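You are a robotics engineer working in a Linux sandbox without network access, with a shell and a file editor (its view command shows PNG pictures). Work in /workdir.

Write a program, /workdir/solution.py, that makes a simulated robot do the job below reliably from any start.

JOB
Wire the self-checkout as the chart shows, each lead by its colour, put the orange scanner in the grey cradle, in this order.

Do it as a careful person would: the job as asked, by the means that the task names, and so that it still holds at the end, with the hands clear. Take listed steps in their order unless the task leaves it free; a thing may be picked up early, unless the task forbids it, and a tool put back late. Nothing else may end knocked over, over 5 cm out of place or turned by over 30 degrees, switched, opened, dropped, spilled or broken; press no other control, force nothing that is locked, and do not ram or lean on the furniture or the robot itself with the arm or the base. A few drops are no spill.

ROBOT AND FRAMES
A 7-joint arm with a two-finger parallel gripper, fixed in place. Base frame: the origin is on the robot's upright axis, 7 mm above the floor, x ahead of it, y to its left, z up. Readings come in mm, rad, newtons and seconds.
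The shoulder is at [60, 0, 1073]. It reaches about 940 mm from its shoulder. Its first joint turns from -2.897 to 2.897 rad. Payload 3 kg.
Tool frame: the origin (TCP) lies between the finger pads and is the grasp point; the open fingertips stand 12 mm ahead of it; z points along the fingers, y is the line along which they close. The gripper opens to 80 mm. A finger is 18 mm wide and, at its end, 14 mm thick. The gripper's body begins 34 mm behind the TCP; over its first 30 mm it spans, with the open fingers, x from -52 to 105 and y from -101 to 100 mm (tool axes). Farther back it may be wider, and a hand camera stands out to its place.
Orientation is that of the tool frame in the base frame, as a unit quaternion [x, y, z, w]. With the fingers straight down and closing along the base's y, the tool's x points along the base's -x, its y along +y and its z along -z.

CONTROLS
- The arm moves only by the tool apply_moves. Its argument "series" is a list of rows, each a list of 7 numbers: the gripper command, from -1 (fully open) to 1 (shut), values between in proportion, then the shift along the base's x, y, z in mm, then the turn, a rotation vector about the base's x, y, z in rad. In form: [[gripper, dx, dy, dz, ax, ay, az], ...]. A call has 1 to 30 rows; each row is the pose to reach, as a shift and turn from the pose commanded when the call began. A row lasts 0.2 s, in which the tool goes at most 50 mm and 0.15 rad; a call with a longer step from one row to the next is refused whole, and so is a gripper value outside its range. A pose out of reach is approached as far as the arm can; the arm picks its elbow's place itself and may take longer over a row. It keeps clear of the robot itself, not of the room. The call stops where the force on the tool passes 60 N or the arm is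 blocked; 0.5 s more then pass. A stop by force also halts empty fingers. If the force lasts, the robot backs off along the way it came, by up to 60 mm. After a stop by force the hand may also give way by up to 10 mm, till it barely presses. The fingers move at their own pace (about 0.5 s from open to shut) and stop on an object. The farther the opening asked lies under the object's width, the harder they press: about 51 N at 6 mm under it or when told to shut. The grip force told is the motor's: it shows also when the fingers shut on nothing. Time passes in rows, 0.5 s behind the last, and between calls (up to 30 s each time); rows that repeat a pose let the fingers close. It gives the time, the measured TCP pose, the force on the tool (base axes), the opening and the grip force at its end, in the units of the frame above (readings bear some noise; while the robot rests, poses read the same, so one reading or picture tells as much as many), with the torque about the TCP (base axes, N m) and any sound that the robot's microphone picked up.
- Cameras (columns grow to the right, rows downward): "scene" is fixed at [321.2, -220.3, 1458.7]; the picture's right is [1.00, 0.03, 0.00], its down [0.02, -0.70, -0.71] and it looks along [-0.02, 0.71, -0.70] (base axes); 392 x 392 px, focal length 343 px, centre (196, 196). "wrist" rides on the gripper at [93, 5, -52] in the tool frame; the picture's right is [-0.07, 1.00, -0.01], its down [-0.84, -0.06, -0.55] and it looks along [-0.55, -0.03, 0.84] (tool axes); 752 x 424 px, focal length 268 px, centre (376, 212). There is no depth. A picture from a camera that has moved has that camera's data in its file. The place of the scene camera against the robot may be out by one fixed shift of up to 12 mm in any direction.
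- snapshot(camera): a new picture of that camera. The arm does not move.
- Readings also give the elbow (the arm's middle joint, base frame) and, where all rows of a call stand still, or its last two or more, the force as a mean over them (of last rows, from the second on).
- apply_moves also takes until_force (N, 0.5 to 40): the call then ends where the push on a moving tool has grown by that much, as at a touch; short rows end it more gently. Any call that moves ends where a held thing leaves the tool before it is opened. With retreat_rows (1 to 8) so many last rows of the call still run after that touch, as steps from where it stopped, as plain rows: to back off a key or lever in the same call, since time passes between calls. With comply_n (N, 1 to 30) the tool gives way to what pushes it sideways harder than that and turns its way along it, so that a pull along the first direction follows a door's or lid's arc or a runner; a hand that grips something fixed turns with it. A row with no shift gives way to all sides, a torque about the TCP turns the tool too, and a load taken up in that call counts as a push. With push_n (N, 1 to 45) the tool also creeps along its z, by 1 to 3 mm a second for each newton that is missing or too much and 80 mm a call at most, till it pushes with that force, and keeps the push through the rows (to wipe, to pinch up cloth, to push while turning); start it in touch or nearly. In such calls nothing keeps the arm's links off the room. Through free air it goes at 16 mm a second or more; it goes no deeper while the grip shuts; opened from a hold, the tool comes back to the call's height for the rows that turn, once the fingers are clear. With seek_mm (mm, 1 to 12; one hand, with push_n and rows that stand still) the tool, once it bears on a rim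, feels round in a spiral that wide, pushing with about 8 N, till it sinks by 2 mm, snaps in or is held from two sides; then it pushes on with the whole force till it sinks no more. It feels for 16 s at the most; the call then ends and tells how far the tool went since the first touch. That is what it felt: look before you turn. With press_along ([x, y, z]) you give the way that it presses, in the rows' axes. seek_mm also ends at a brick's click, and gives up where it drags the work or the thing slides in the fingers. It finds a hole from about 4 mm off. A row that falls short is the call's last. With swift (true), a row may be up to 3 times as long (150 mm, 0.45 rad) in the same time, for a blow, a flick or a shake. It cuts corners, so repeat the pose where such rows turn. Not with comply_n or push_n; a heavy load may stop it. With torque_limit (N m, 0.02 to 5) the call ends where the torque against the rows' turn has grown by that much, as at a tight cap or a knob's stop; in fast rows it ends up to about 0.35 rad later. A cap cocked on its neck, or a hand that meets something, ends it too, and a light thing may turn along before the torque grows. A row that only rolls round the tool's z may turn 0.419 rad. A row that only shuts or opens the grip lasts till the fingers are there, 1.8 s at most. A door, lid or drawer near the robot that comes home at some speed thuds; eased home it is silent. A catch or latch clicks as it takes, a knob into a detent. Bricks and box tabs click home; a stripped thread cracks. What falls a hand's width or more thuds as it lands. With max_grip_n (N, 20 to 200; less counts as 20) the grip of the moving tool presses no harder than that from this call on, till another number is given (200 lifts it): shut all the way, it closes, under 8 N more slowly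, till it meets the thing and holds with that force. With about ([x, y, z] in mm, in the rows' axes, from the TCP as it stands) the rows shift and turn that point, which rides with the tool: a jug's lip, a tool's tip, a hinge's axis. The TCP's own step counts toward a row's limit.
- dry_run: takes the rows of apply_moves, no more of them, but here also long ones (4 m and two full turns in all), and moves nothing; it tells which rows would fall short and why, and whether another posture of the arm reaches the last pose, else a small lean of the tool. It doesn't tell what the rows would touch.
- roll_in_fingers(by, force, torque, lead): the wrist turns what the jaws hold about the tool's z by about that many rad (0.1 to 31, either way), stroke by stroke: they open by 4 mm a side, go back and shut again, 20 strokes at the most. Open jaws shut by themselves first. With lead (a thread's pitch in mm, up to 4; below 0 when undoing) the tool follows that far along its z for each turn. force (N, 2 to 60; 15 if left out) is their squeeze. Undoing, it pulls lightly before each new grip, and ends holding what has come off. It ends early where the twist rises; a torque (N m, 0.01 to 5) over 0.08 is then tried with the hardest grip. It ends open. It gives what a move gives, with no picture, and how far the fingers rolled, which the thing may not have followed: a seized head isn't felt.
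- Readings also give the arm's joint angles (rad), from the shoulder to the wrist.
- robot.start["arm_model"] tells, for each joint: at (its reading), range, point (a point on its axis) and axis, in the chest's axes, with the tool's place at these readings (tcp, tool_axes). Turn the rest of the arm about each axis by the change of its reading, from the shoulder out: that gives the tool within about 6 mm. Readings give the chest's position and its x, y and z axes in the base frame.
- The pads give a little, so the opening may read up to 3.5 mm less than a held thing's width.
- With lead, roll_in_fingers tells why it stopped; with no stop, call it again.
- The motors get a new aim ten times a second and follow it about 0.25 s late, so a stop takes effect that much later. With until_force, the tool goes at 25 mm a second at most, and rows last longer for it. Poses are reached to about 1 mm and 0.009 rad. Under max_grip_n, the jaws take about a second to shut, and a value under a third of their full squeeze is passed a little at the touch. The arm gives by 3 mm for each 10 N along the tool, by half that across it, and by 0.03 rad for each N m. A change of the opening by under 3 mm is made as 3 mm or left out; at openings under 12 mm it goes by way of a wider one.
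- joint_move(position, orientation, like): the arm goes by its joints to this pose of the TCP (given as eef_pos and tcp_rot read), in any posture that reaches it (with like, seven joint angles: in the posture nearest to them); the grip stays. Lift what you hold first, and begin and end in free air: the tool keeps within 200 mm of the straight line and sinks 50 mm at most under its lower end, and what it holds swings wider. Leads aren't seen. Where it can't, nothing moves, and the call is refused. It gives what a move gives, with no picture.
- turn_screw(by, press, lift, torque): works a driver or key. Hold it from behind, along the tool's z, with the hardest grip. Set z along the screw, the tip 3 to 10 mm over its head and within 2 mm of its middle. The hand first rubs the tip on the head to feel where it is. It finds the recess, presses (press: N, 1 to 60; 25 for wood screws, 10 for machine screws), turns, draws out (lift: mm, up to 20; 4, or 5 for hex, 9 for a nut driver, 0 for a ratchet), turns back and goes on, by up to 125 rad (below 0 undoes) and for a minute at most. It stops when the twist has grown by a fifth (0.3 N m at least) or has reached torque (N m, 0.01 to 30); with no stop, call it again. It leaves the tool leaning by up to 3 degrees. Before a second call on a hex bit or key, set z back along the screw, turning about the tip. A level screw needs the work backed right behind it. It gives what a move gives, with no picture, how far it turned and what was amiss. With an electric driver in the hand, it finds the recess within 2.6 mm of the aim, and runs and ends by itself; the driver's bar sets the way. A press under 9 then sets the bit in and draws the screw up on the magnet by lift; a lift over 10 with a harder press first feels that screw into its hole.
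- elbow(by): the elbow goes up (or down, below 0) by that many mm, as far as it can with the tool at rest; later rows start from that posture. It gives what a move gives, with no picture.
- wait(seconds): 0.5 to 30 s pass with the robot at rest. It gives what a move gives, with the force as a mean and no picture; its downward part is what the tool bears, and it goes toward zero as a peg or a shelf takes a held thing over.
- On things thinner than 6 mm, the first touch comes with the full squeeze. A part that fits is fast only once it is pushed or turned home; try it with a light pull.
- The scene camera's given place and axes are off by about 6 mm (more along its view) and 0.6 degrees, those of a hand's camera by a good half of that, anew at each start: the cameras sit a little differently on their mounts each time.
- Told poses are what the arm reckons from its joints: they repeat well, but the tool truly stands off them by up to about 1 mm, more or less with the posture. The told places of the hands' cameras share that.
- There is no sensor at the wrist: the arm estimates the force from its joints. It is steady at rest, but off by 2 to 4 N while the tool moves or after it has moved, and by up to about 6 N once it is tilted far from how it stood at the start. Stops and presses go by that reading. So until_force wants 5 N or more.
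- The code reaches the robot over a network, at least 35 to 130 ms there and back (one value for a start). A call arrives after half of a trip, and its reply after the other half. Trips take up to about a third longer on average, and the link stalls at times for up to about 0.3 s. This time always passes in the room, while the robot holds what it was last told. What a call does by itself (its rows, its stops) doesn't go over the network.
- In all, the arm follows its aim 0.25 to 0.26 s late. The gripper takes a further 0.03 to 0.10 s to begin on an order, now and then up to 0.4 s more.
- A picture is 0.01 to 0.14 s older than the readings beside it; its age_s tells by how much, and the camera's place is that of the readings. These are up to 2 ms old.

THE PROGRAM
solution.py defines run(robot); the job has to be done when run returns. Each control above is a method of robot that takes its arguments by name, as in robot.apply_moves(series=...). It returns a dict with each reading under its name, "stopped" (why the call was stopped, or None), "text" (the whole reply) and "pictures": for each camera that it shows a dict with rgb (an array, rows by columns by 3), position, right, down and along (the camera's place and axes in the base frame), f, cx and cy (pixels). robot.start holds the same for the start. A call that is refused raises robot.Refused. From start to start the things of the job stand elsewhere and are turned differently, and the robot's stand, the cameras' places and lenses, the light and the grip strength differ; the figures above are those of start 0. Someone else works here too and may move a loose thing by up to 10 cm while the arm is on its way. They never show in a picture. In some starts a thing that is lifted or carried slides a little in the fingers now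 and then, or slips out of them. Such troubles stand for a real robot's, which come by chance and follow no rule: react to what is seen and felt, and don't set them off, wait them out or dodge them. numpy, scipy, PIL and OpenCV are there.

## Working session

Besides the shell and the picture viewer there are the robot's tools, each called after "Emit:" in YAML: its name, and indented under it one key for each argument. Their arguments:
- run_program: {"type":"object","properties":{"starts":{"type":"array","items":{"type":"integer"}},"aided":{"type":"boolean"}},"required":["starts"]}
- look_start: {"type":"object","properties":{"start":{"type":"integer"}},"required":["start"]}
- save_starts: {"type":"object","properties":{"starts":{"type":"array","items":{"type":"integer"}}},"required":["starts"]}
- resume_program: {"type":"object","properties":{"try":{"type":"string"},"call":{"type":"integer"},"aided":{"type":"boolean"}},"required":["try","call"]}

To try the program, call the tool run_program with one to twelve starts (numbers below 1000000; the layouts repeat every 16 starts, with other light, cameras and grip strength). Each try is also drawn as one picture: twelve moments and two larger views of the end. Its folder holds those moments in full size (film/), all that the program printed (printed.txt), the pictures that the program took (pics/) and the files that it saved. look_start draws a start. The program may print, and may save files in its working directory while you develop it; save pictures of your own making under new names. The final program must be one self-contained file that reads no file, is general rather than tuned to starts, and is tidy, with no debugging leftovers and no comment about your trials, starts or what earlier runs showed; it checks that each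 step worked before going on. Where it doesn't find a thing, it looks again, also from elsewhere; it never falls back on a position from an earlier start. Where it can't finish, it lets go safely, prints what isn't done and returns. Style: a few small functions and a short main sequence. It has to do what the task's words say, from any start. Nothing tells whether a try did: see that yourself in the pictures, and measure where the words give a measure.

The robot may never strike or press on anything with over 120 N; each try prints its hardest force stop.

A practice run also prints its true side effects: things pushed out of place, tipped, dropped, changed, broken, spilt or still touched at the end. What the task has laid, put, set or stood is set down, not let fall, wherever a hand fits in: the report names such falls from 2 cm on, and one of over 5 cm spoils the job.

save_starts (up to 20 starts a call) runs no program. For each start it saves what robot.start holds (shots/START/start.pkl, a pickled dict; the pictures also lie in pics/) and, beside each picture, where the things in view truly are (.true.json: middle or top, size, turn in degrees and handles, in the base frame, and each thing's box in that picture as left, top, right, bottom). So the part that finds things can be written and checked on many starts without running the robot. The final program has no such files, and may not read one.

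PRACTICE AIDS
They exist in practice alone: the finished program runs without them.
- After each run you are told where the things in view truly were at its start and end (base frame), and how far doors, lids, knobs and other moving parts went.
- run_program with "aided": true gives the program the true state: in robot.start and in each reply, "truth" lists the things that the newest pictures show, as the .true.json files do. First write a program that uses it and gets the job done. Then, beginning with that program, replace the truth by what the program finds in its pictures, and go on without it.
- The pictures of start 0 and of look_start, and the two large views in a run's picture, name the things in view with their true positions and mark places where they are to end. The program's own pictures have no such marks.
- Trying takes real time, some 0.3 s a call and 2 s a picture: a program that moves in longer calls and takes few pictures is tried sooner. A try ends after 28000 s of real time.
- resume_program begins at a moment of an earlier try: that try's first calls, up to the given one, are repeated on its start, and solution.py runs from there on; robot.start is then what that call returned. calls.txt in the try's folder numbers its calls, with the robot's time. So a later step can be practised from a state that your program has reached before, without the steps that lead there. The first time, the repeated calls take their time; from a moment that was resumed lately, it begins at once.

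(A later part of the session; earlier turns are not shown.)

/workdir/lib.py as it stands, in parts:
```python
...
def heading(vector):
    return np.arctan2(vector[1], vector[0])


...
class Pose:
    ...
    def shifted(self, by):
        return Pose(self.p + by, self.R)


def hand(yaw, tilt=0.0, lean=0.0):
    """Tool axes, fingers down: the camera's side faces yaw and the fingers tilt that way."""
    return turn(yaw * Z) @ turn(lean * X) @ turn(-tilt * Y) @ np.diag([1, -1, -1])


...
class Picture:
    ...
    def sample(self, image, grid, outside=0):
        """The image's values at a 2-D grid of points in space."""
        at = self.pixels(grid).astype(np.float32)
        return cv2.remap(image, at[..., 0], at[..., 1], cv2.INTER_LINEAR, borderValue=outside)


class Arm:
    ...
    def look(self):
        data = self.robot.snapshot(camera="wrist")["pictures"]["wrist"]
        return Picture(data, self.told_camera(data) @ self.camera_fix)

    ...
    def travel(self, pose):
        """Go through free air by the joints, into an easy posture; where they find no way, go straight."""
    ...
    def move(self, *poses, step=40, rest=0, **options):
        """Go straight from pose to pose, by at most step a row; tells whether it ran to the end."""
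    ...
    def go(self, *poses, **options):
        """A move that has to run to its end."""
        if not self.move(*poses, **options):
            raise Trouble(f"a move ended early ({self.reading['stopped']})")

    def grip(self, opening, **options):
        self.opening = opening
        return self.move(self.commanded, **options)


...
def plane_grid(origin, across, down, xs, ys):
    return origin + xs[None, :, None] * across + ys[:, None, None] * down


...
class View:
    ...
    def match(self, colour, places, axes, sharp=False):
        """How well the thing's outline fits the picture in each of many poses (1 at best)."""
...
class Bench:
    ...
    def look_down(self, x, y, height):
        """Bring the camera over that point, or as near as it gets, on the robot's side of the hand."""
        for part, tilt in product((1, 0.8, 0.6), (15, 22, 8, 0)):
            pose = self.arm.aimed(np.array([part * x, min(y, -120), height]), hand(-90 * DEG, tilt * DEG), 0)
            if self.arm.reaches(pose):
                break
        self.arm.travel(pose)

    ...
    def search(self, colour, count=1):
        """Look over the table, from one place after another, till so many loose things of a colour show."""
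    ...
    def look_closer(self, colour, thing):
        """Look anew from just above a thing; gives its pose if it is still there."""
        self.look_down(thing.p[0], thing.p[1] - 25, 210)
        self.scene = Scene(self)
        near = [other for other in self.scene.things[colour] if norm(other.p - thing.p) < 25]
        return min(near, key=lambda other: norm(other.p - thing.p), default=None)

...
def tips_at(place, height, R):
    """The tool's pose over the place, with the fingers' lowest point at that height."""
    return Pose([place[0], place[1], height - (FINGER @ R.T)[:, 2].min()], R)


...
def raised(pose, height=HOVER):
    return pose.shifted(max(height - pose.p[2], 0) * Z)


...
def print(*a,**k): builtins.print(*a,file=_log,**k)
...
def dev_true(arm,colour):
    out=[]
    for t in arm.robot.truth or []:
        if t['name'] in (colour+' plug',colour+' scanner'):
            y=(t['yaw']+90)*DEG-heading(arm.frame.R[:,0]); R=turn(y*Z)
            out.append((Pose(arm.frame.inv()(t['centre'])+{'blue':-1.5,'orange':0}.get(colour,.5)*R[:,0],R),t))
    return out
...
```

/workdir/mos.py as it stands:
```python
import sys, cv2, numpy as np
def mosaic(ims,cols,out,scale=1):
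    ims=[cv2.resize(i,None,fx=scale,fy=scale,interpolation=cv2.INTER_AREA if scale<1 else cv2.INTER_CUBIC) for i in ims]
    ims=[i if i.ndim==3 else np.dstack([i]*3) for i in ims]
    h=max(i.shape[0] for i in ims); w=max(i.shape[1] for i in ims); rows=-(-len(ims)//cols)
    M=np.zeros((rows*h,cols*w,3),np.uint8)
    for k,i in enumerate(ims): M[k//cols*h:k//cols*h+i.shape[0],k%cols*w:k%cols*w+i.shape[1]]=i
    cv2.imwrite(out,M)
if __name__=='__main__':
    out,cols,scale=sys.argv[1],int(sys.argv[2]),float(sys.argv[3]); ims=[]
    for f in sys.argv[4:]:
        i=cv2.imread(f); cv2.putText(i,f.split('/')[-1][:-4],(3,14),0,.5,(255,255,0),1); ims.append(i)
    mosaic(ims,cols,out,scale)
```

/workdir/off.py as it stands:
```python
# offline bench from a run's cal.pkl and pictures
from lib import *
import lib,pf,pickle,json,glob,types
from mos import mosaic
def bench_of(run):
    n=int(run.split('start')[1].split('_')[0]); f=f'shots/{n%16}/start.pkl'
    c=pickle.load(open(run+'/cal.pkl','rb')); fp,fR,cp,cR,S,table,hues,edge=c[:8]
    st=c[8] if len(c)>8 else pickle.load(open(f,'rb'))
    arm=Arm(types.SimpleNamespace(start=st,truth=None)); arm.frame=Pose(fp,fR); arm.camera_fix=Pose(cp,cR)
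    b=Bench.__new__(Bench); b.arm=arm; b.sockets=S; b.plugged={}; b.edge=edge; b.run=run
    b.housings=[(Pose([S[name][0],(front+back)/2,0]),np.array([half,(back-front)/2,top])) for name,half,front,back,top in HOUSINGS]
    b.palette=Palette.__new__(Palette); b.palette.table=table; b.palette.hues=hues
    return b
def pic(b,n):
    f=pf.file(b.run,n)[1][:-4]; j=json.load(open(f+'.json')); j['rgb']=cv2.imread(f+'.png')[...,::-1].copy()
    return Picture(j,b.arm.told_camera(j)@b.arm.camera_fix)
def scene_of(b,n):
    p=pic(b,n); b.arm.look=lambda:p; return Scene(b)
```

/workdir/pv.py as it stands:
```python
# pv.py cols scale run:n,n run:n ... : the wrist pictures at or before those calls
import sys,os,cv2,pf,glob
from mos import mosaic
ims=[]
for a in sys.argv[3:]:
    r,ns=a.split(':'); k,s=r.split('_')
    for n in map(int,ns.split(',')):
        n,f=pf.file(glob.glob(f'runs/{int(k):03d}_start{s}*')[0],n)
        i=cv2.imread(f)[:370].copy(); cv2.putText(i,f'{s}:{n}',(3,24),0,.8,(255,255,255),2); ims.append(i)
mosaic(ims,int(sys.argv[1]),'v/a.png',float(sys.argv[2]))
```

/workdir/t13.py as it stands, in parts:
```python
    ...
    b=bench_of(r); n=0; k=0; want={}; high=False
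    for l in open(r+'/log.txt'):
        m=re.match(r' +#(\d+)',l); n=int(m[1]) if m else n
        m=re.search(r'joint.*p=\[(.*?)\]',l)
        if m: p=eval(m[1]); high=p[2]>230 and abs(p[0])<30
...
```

```bash
cd /workdir && ./sm runs/028_start68 runs/028_start95
```

```text
028_start68 #40 blue [237 -41] -103 router | #42 blue [226 -106] -144 port 5 | H 6 1 1 29 0 B0 | PUSH [0 -4 0] 0 | ROCK [0 -22 0] 1 | #81 blue [165 -9] -99 router | DRAG red 6 slack 450 [234 -251] [104 60] tilt 0 | #97 blue [166 -9] -101 router | !#99 there is no room for hand at blue lead | #105 blue [165 -9] -100 router | !#107 there is no room for hand at blue lead | #112 blue [165 -9] -100 router | !#114 there is no room for hand at blue lead | #119 blue [165 -9] -99 router | FETCH 67 [183 -32 3] | DRAG blue 6 slack 460 [192 -45] [-163 -163] tilt -15 | #135 blue [-3 -156] 91 router | DRAG blue 2 slack 474 [0 -191] [77 -21] tilt 15 | #150 blue [37 -167] 87 router | H 0 -3 1 29 0 B10 | PUSH [0 -4 1] 0 | ROCK [0 -17 0] 1 | #190 green [-178 -283] -7 terminal | H 0 -3 1 30 0 A10 | ok | #220 green [-160 -147] 152 port 4 | H 25 -8 1 24 -12 [-37] B10 | ok | #249 yellow [-130 -93] -15 reader | #251 yellow [-111 -120] 4 port 2 | DRAG yellow 5 slack 458 [-163 -123] [-60 -104] tilt 0 | #266 yellow [-131 -93] -3 reader | #268 yellow [-171 -223] 0 port 2 | H 0 -3 1 30 0 A10 | ok | #299 yellow [-121 -73] 64 reader | H 3 -8 1 30 0 A18 | ok | #326 red [216 -175] -179 port 1 | H 12 -3 1 30 12 B10 | ok | #354 red [220 -293] -52 printer | H 0 -3 1 30 0 A28 | PUSH [-1 -5 1] 0 | ROCK [-9 -31 17] 0 | !#390 a move ended early (stopped in row 7: force on tool change | #395 red [-376 -10] -81 printer | FETCH 19 [21 -74 3] | DRAG red 221 slack 104 [15 -80] [-116 -31] tilt 0 | !#401 fingers came down on something | #406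 red [-375 -11] -78 printer | FETCH 18 [20 -87 3] | DRAG red 290 slack 113 [26 -92] [-170 0] tilt 0 | !#412 fingers came down on something | #417 red [-374 -10] -75 printer | FETCH 19 [22 -89 3] | DRAG red 304 slack 112 [22 -89] [-116 -31] tilt 15 | !#425 lead is caught | #431 red [-373 -11] -73 printer | FETCH 18 [12 -98 3] | DRAG red 242 slack 112 [17 -104] [-170 0] tilt 0 | !#437 fingers came down on something | #442 red [-372 -11] -75 printer | FETCH 19 [10 -99 3] | DRAG red 239 slack 96 [-2 -110] [-120 0] tilt 0 | !#448 fingers came down on something | #453 red [-373 -11] -72 printer | FETCH 19 [12 -99 3] | DRAG red 283 slack 96 [-1 -109] [-120 0] tilt 15 | !#459 fingers came down on something | #464 red [-372 -11] -75 printer | FETCH 44 [207 -66 3] | DRAG red 324 slack 128 [26 -89] [-164 -44] tilt 0 | !#470 fingers came down on something | #475 red [-372 -11] -74 printer | FETCH 19 [13 -98 3] | DRAG red 296 slack 96 [-1 -107] [-120 0] tilt 15 | !#481 fingers came down on something | #486 red [-373 -12] -71 printer | FETCH 42 [190 -66 3] | DRAG red 337 slack 136 [32 -86] [-164 -44] tilt 15 | !#492 fingers came down on something | #497 red [-372 -11] -71 printer | FETCH 57 [309 -56 3] | DRAG red 170 slack 416 [309 -56] [-120 -120] tilt 28 | !#505 fingers did not shut on cable alone | #510 red [-372 -10] -73 printer | FETCH 46 [223 -66 3] | DRAG red 339 slack 96 [-1 -107] [-120 0] tilt -15 | !#516 fingers came down on something | #521 red [-372 -10] -74 printer | FETCH 33 [117 -69 3] | DRAG red 366 slack 136 [31 -87] [-164 -44] tilt 15 | !#527 fingers came down on something | #532 red [-371 -10] -73 printer | FETCH 18 [8 -106 3] | DRAG red 321 slack 112 [13 -113] [-170 0] tilt 0 | !#538 fingers came down on something | #543 red [-372 -10] -74 printer | FETCH 49 [243 -64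 3] | DRAG red 390 slack 96 [-3 -110] [-120 0] tilt 0 | !#549 fingers came down on something | #554 red [-372 -10] -72 printer | FETCH 50 [252 -64 3] | DRAG red 413 slack 136 [30 -87] [-164 -44] tilt 15 | !#560 fingers came down on something | SHOVE 10 [0 22 0] [-69 11 0] yaw -9 tilt 0 | H 10 -10 12 60 0 [-66] A10 | SLID [1 0 -4] -3 | SETDOWN [0 1 -1] | CRADLE [1.2 -1.8] 0.55 | RESULT 7 True 885 | Not done: red lead is not plugged in
028_start95 SHOVE 78 [-52 0 0] [-86 -51 0] yaw 90 tilt 15 | SHOVE 82 [-52 0 0] [-97 -24 0] yaw -90 tilt 0 | SHOVE 32 [-47 -22 0] [-30 -95 0] yaw 90 tilt 25 | H 10 -10 12 60 0 A18 | SETDOWN [-1 0 4] | #91 blue [211 -42] -144 router | #93 blue [126 -103] -170 port 5 | H 0 -3 1 29 0 B10 | ok | #118 blue [184 -24] 149 router | DRAG blue 8 slack 434 [245 -68] [0 -120] tilt -15 | #133 blue [200 -72] 160 router | DRAG blue 5 slack 458 [248 -91] [104 -60] tilt 15 | #148 blue [330 -95] 116 router | H 0 -3 1 29 0 B10 | ok | #172 green [-229 -266] 50 terminal | H 0 -3 1 30 0 B10 | ok | #198 green [-136 -190] 149 port 4 | H 26 1 5 24 0 B18 | ok | #224 yellow [-152 -108] -69 port 2 | H 0 -3 1 30 0 A10 | ok | #250 yellow [-79 -195] 9 reader | H 3 -8 1 30 0 B18 | ok | #275 red [41 -181] -155 port 1 | H 0 -3 1 30 0 B10 | ok | #300 red [12 -244] -175 printer | DRAG red 2 slack 474 [47 -241] [-21 77] tilt 0 | #315 red [-12 -178] -172 printer | DRAG red 2 slack 473 [25 -173] [21 -77] tilt 0 | <thud> | #330 red [-56 -223] 180 printer | H 3 -8 1 30 0 B18 | SLID [7 0 6] 3 | PUSH [-4 20 10] 0 | ROCK [-4 -6 20] 0 | SLID [10 0 1] 3 | PUSH [0 22 7] 0 | ROCK [-3 -7 20] 0 | !#405 red plug did not snap into printer | #410 red [-358 -58] 62 printer | H 3 -8 1 30 0 B18 | WIDTH 116 | SETDOWN [-1 0 -5] | !#424 fingers did not shut squarely on red thing | #429 red [402 -190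] 5 printer | H 3 -8 1 30 0 B18 | !#432 red thing is no longer where it was seen | #437 red [400 -186] 4 printer | H 3 -8 1 30 0 B18 | WIDTH 116 | SETDOWN [-1 0 -5] | !#449 fingers did not shut squarely on red thing | #454 red [401 -175] 6 printer | H 3 -8 1 30 0 B18 | WIDTH 116 | SETDOWN [0 0 -5] | !#466 fingers did not shut squarely on red thing | #471 red [405 -179] 7 printer | DRAG red 2 slack 474 [358 -178] [-57 -57] tilt 0 | #486 red [354 -226] 19 printer | H 3 -8 1 30 0 B18 | WIDTH 116 | SETDOWN [0 0 -5] | !#498 fingers did not shut squarely on red thing | #503 red [404 -176] 6 printer | DRAG red 6 slack 450 [336 -173] [-57 -57] tilt 0 | #518 red [349 -233] 17 printer | H 3 -8 1 30 0 B18 | WIDTH 116 | SETDOWN [0 0 -5] | !#530 fingers did not shut squarely on red thing | #535 red [403 -175] 6 printer | DRAG red 10 slack 426 [314 -166] [-57 -57] tilt 0 | #550 red [346 -212] 30 printer | H 3 -8 1 30 0 B18 | WIDTH 116 | SETDOWN [0 0 -5] | !#562 fingers did not shut squarely on red thing | #568 red [406 -175] 6 printer | DRAG red 19 slack 362 [253 -155] [-57 -57] tilt 0 | !#576 fingers did not shut on cable alone | #581 red [405 -175] 6 printer | DRAG red 23 slack 338 [229 -152] [-50 0] tilt 0 | !#589 fingers did not shut on cable alone | #594 red [405 -176] 6 printer | DRAG red 26 slack 314 [205 -149] [-50 0] tilt 0 | !#602 fingers did not shut on cable alone | SHOVE 17 [0 22 0] [-26 -37 0] yaw 55 tilt 0 | H 21 -10 12 60 70 [42] A10 | WIDTH 472 | !#625 fingers did not shut squarely on orange thing | SHOVE 20 [0 -22 0] [32 32 0] yaw 45 tilt 0 | H 46 0 12 60 70 [52] A18 | WIDTH 498 | !#650 fingers did not shut squarely on orange thing | SHOVE 26 [-47 22 0] [-32 -32 0] yaw 45 tilt 0 | H 16 -10 12 60 30 [42] A10 | WIDTH 465 | !#673 fingers did not shut squarely on orange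 thing | SHOVE 23 [0 -22 0] [23 39 0] yaw 60 tilt 0 | H 38 -10 12 60 45 [-66, 42] A10 | WIDTH 498 | !#696 fingers did not shut squarely on orange thing | SHOVE 24 [-52 0 0] [61 -35 0] yaw 60 tilt 0 | H 28 -10 12 60 30 [-66, 42] A10 | SETDOWN [0 0 0] | CRADLE [3.5 0.1] 0.6 | RESULT 7 True 1147 | Not done: red lead is not plugged in
```

```bash
cd /workdir && cat > tv.py <<'E'
# tv.py run_start first last [cols mm/px]: rectified overview pictures, labelled by call
from off import *
import re,sys
ims=[]; cols=int(sys.argv[1]); res=float(sys.argv[2])
for a in sys.argv[3:]:
    r,rng=(a+':0-9999').split(':')[:2]; k,s=r.split('_'); lo,hi=map(int,rng.split('-')); r=f'runs/{int(k):03d}_start{s}'
    b=bench_of(r); n=0; high=False; acted=True
    for l in open(r+'/log.txt'):
        m=re.match(r' +#(\d+)',l); n=int(m[1]) if m else n
        m=re.search(r'joint.*p=\[(.*?)\]',l)
        if m: p=eval(m[1]); high=p[2]>230 and abs(p[0])<30
        if re.match('HOLD|DRAG|SHOVE',l): acted=True
        if re.search('came down on|no longer where|cable alone',l): acted=False
        if l.startswith('  scene') and high and acted and lo<=n<=hi:
            acted=False; p=pic(b,n); i=p.sample(p.rgb,plane_grid(0,X,Y,np.arange(-500,500,res),np.arange(25,-335,-res)))[...,::-1].copy()
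            cv2.putText(i,f'{s}:{n}',(3,i.shape[0]-5),0,.5,(255,255,255),2); ims.append(i)
print(len(ims)); mosaic(ims[:48],cols,'v/a.png',1)
E
python3 tv.py 3 1.9 28_65:0-700
```

```text
23
```

View /workdir/v/a.png

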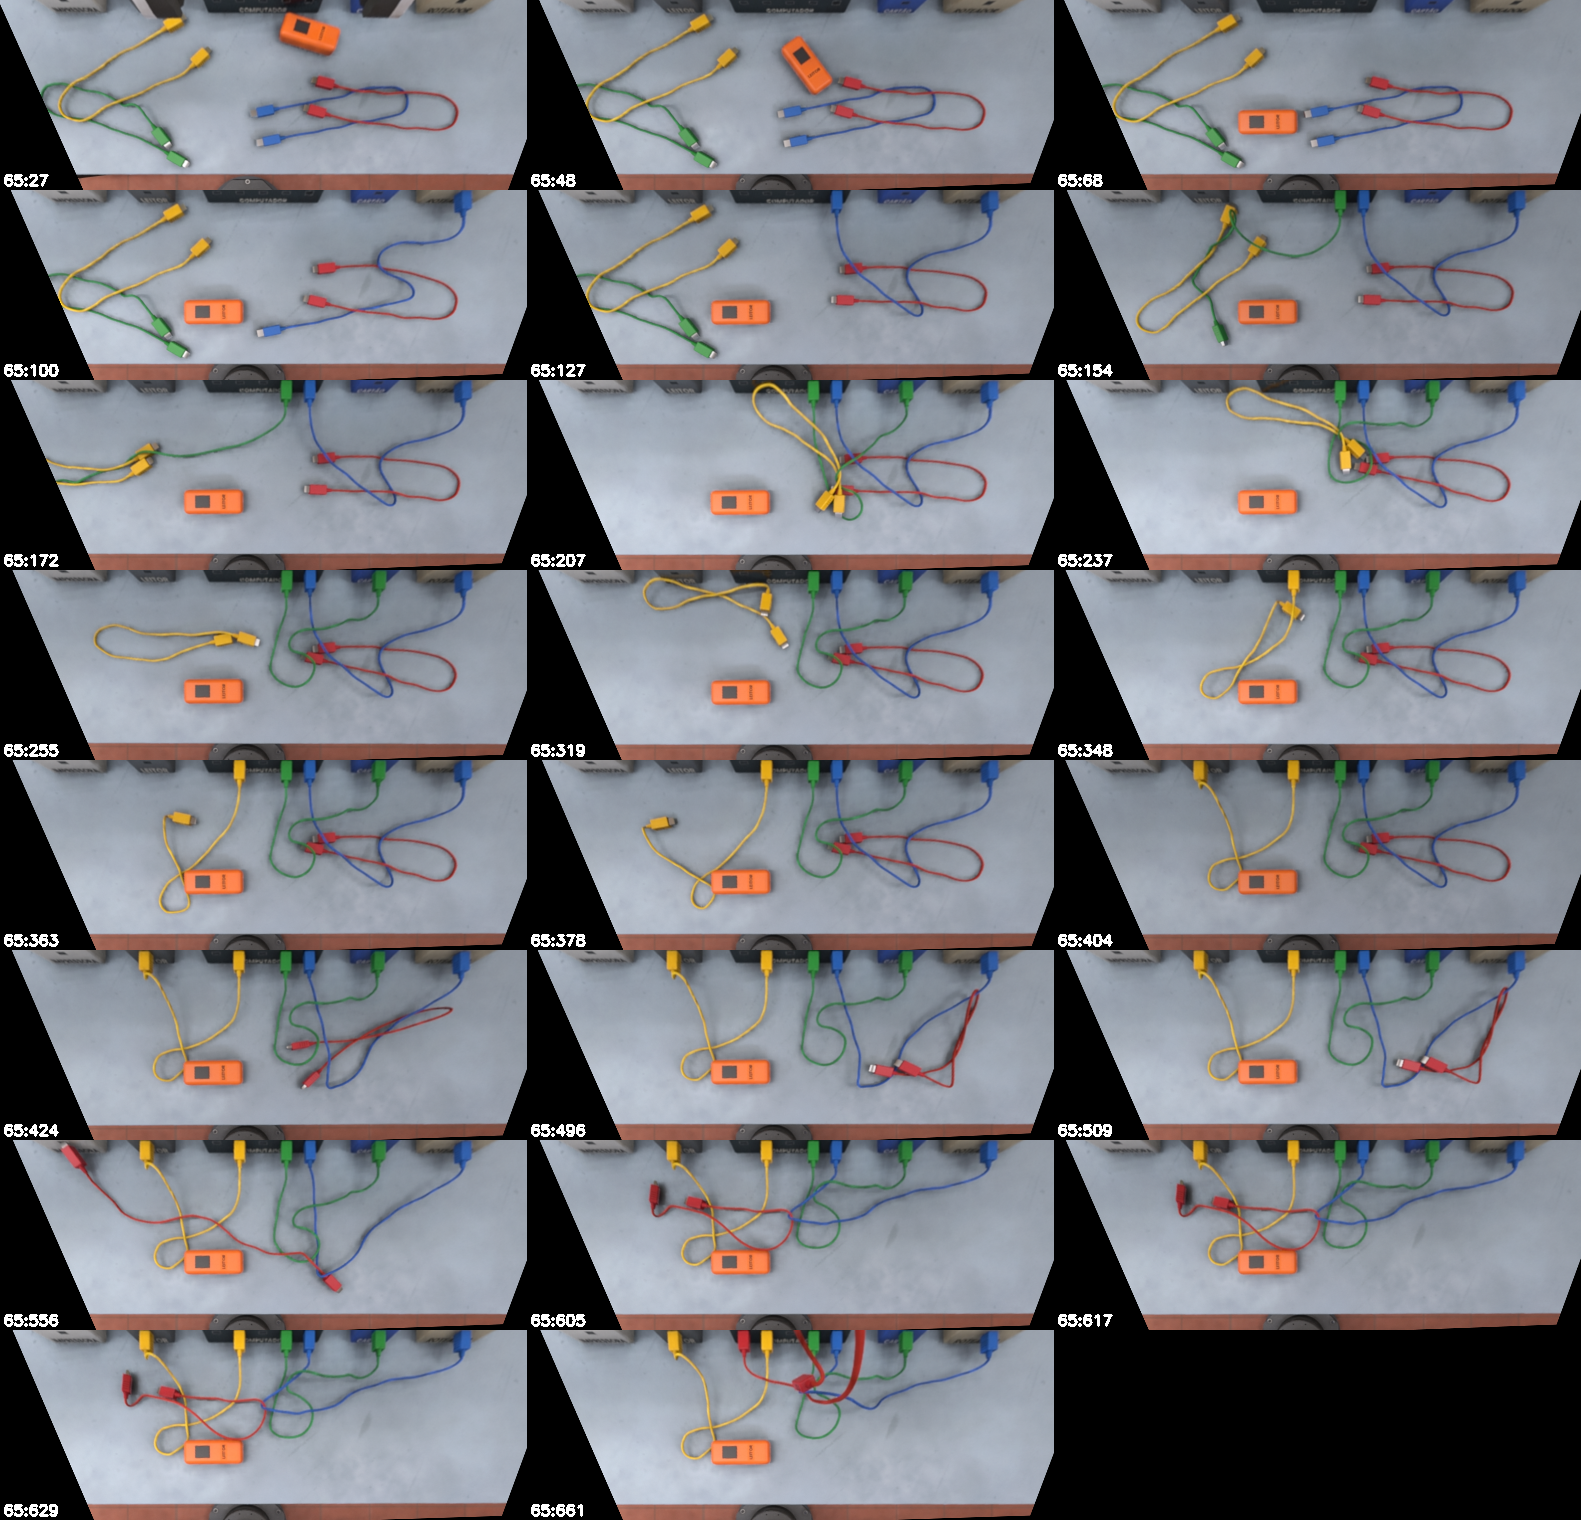

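```bash
cd /workdir && python3 tv.py 3 1.9 $(for s in 28_64 28_65 28_66 28_67 28_68 23_53 28_86 23_71 28_72 28_89 23_58 23_59 23_60 23_61 28_78 28_95; do echo $s:0-36; done)
```

```text
16
```

View /workdir/v/a.png

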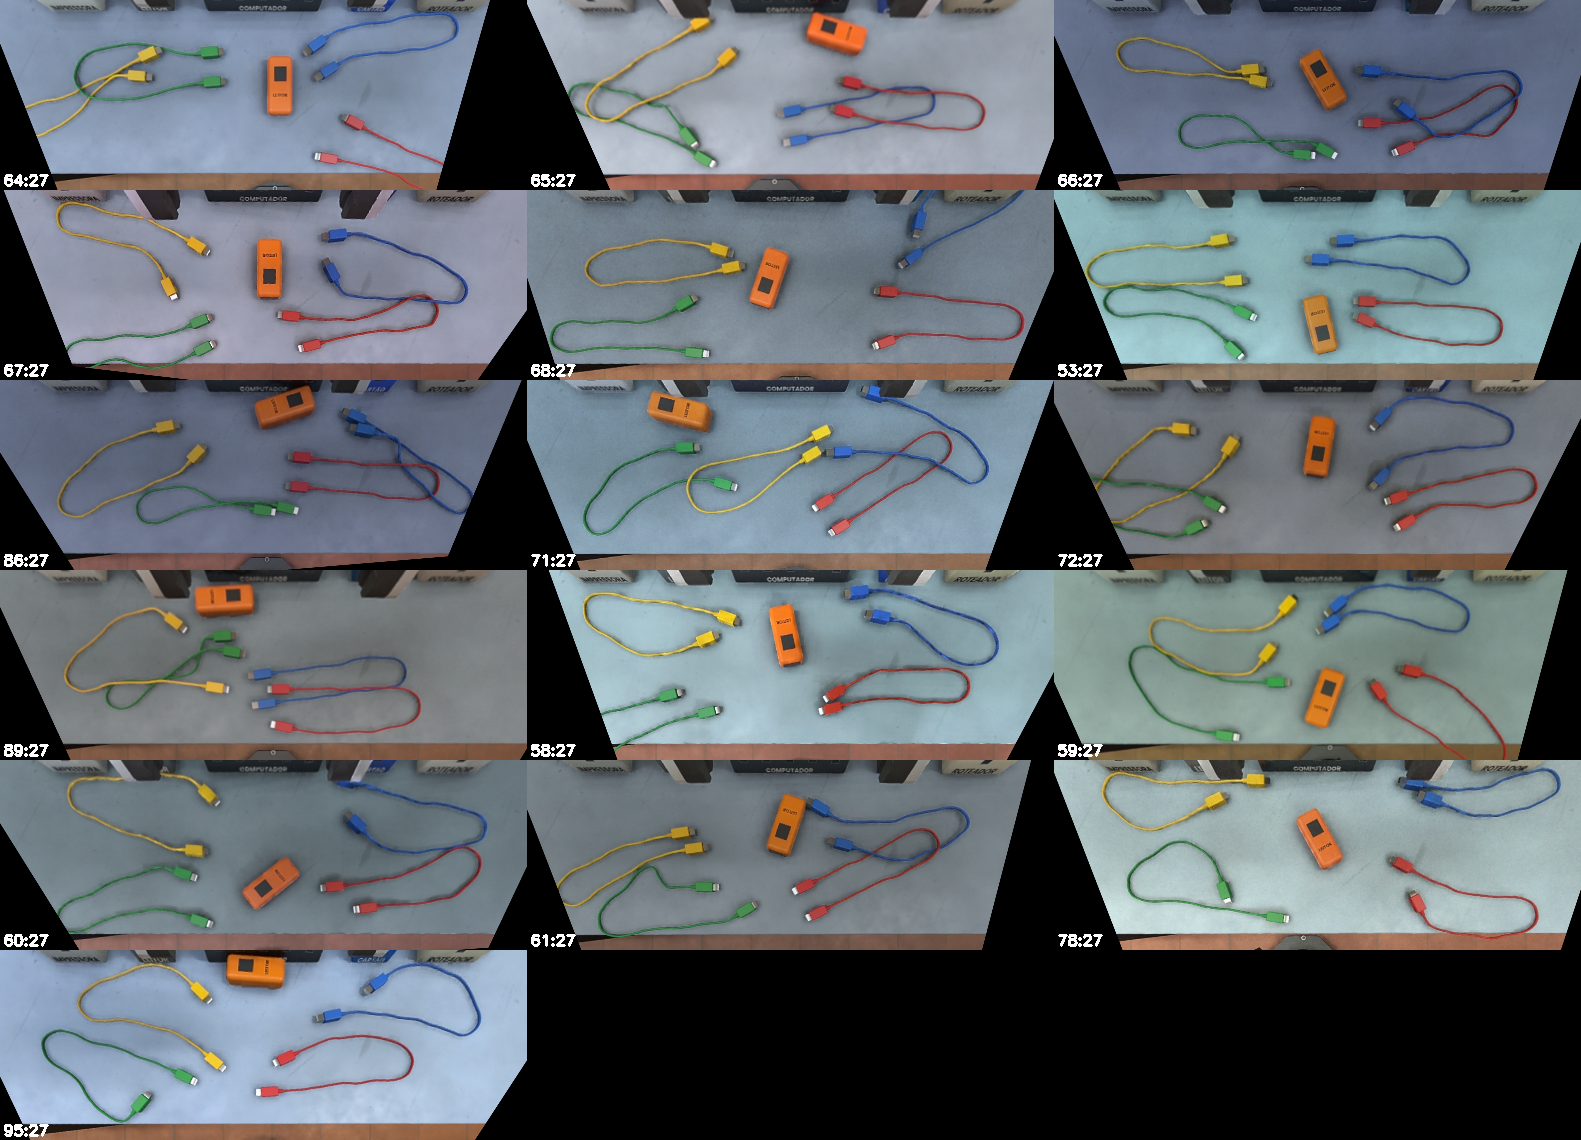

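```bash
cd /workdir && ./seg 28_95 330 347 150; python3 pv.py 3 .7 28_95:298,329,335,343,352,409,428,430,434
```

```text
scene r(-54,-221,-177/91) o(120,-212,146/71)
NEXT red [ -55.74 -222.86    6.  ] 180 printer t 485.0
HOLD red 3 -8 1.2 30.0 0 [] side -1 tilt 18
#331 p=[-59.3 -174.2 140.6] F=[-0.5 0.6 -0.3] w=30.0/0.0 1
#332 joint p=[-45.4 -220.6 100.1] F=[-0.6 1.0 0.2] w=30.0/0.1 0
~hover red at [-56.7 -222.9 6.0] pitch 0.0 score 0.60 true-off [-2.2 0.2 9.1] dyaw 2 tilt 55 h 40
#334 p=[-45.5 -223.0 41.2] F=[-1.9 -0.6 0.7] w=30.0/0.1 2
#335 p=[-45.8 -223.2 15.2] F=[-0.4 0.2 2.0] w=30.0/0.1 {uf7} 9
#336 p=[-45.8 -223.2 15.2] F=[-0.4 0.0 2.1] w=18.2/20.1 {'max_grip_n': 20} 1
#337 p=[-45.8 -223.2 15.2] F=[-0.4 0.0 2.1] w=22.1/0.0 {'max_grip_n': 200} 1
#338 p=[-45.8 -223.2 15.2] F=[-0.5 0.1 2.1] w=18.2/41.0 1
#339 p=[-45.5 -223.1 50.5] F=[-0.2 0.9 -0.6] w=18.2/41.1 3
#340 p=[-345.3 -64.0 69.4] F=[1.4 -1.2 -0.3] w=18.2/41.1 29
~expected red at [-345.3 -56.0 60.0] pitch 0.1 score 0.40 true-off [0.2 0.2 9.1] dyaw -0 tilt 55 h 39
~held red at [-345.5 -48.6 65.5] pitch -2.6 score 0.74 true-off [-7.3 0.0 3.2] dyaw -0 tilt 55 h 39
SLID [7.4  0.13 5.51] 2.6313358270646923
#342 p=[-344.6 -48.3 47.4] F=[0.9 -0.7 0.1] w=18.2/41.5 2
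#343 p=[-345.0 -44.0 33.1] F=[0.3 -0.4 1.1] w=18.2/41.1 {uf8} 4
#344 p=[-344.9 -31.6 32.4] F=[0.6 -0.9 -0.6] w=18.2/40.9 {uf9} 9
#345 p=[-345.3 -29.4 33.6] F=[3.0 -10.1 0.9] w=18.2/41.1 3
#346 p=[-345.4 -29.3 33.8] F=[2.4 -16.3 0.2] w=18.2/40.4 2
#347 p=[-345.6 -29.2 33.9] F=[4.6 -23.2 1.9] w=18.2/40.7 2
```

View /workdir/v/a.png

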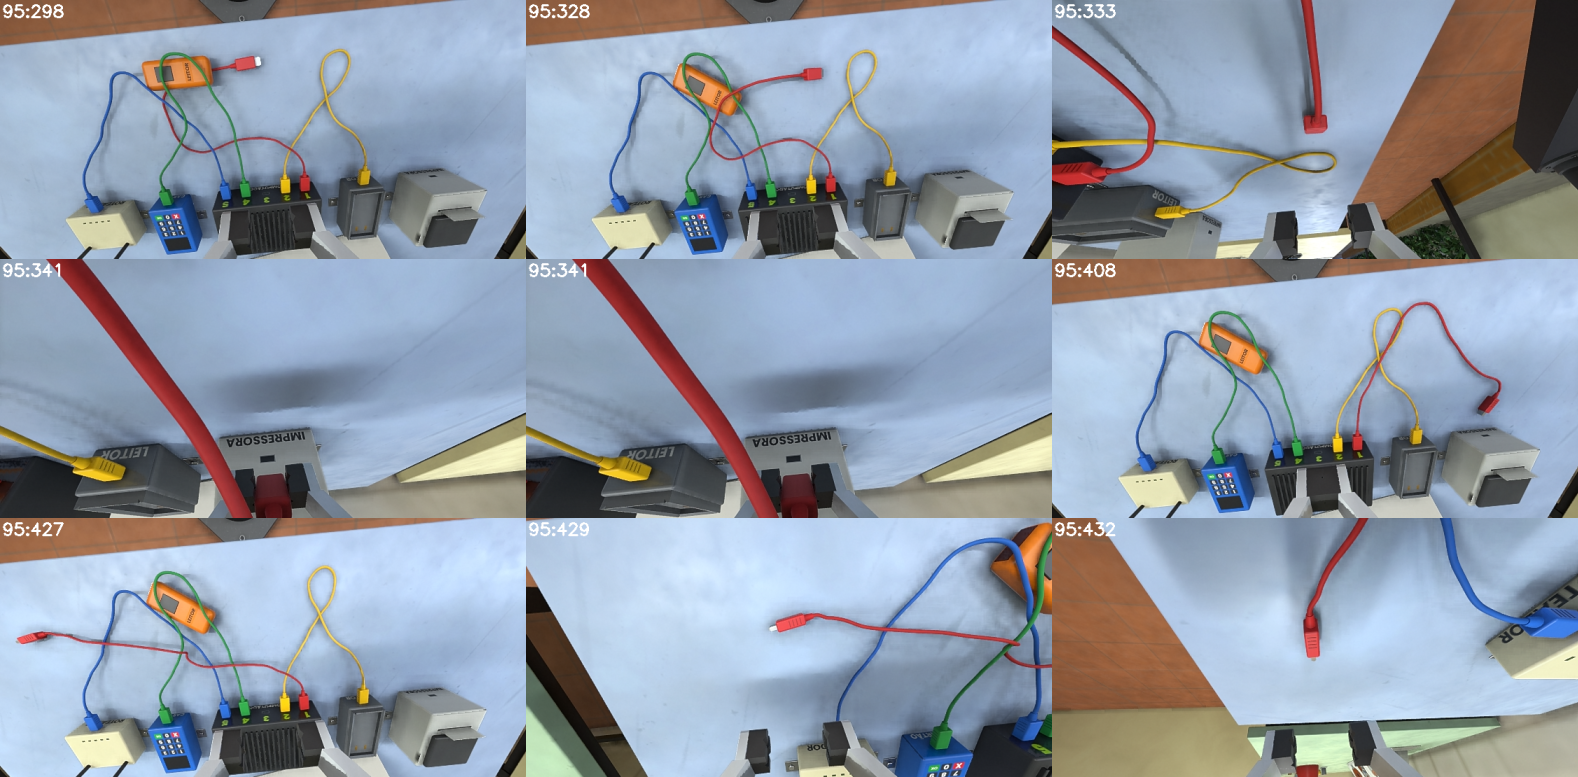

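```bash
cd /workdir && cat > resume.txt <<'E'
dict(run='028_start95',code='''
def st(tag,b=b,arm=arm):
    b.look_down(380,-200,230); arm.look(); p,t=max(dev_true(arm,'red'),key=lambda a:a[0].p[0]); print('ROLL',tag,p.p,t['yaw'],t['tilt'],np.diff(t['foot_top_z'])); return p
p=st('start')
for side in (1,-1,-1,1):
    arm.grip(0)
    pl=b.look_closer('red',p) or p
    R=hand(heading(pl.R[:,0])+np.pi)
    s=tips_at(p.p-side*26*pl.R[:,1],13,R)
    arm.travel(raised(s)); arm.go(s,step=20); arm.move(s.shifted(side*34*pl.R[:,1]),step=3); arm.look(); arm.go(raised(arm.pose),step=10)
    p=st(side)
''',**{'in':'1235678'})
E
```

```text
(no output)
```

Emit:
resume_program:
  try: "028_start95"
  call: 427
  aided: true

```text
start 95: the program ran to its end; ended at 698 s after 44 calls; force stops 0; side effects: none; picture: runs/029_start95/film.png
truly, at the start (base frame, mm): red lead middle [441.0, 289.0, 752.0]; red plug middle [284.0, 354.0, 756.0], turned 53.0 degrees; red plug middle [349.0, 381.0, 756.0], turned 75.0 degrees; yellow lead middle [206.0, 643.0, 752.0]; yellow plug middle [243.0, 465.0, 756.0], turned -171.0 degrees; yellow plug middle [308.0, 579.0, 756.0], turned -175.0 degrees; green lead middle [68.0, 601.0, 752.0]; green plug middle [89.0, 494.0, 756.0], turned -81.0 degrees; green plug middle [182.0, 480.0, 756.0], turned -157.0 degrees; blue lead middle [619.0, 289.0, 752.0]; blue plug middle [462.0, 386.0, 757.0], turned 60.0 degrees; blue plug middle [566.0, 376.0, 757.0], turned 86.0 degrees; orange scanner middle [408.0, 536.0, 763.0], turned 45.0 degrees; grey cradle top [326.0, 726.0, 796.0], turned -41.0 degrees
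truly, at the end (base frame, mm): red lead middle [446.0, 356.0, 773.0]; red plug middle [608.0, 157.0, 759.0], turned -81.0 degrees; red plug middle [364.0, 585.0, 780.0], turned -37.0 degrees; yellow lead middle [249.0, 509.0, 761.0]; yellow plug middle [274.0, 663.0, 779.0], turned -37.0 degrees; yellow plug middle [394.0, 560.0, 779.0], turned -41.0 degrees; green lead middle [419.0, 353.0, 776.0]; green plug middle [576.0, 403.0, 779.0], turned -41.0 degrees; green plug middle [455.0, 506.0, 779.0], turned -38.0 degrees; blue lead middle [493.0, 295.0, 768.0]; blue plug middle [486.0, 482.0, 780.0], turned -40.0 degrees; blue plug middle [686.0, 309.0, 779.0], turned -41.0 degrees; orange scanner middle [388.0, 305.0, 763.0], turned -166.0 degrees; grey cradle top [326.0, 726.0, 796.0], turned -41.0 degrees
RESULT 7 False
```

```bash
cd /workdir && grep -E "ROLL" runs/029_*/log.txt; grep -E "snap" runs/029_*/log.txt | tr -d '\n'; python3 -c "
import glob,cv2
from mos import mosaic
mosaic([cv2.imread(f'shots/{k}/pics/000_scene.png') for k in range(8)],4,'v/b.png',1)"
```

```text
ROLL start [ 390.72 -188.02    9.1 ] -31.0 90 [18.]
ROLL 1 [ 387.   -155.89    9.1 ] -72.0 90 [18.]
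ROLL -1 [ 393.21 -183.23    9.1 ] -33.0 93 [20.]
ROLL -1 [ 387.77 -210.48    9.1 ] -40.0 93 [21.]
ROLL 1 [ 385.34 -179.92    9.1 ] -81.0 90 [18.]
   #2 snap wrist    #5 snap wrist    #9 snap wrist    #12 snap wrist    #15 snap wrist    #19 snap wrist    #22 snap wrist    #25 snap wrist    #29 snap wrist    #32 snap wrist    #35 snap wrist    #39 snap wrist    #42 snap wrist    #44 snap wrist 
```

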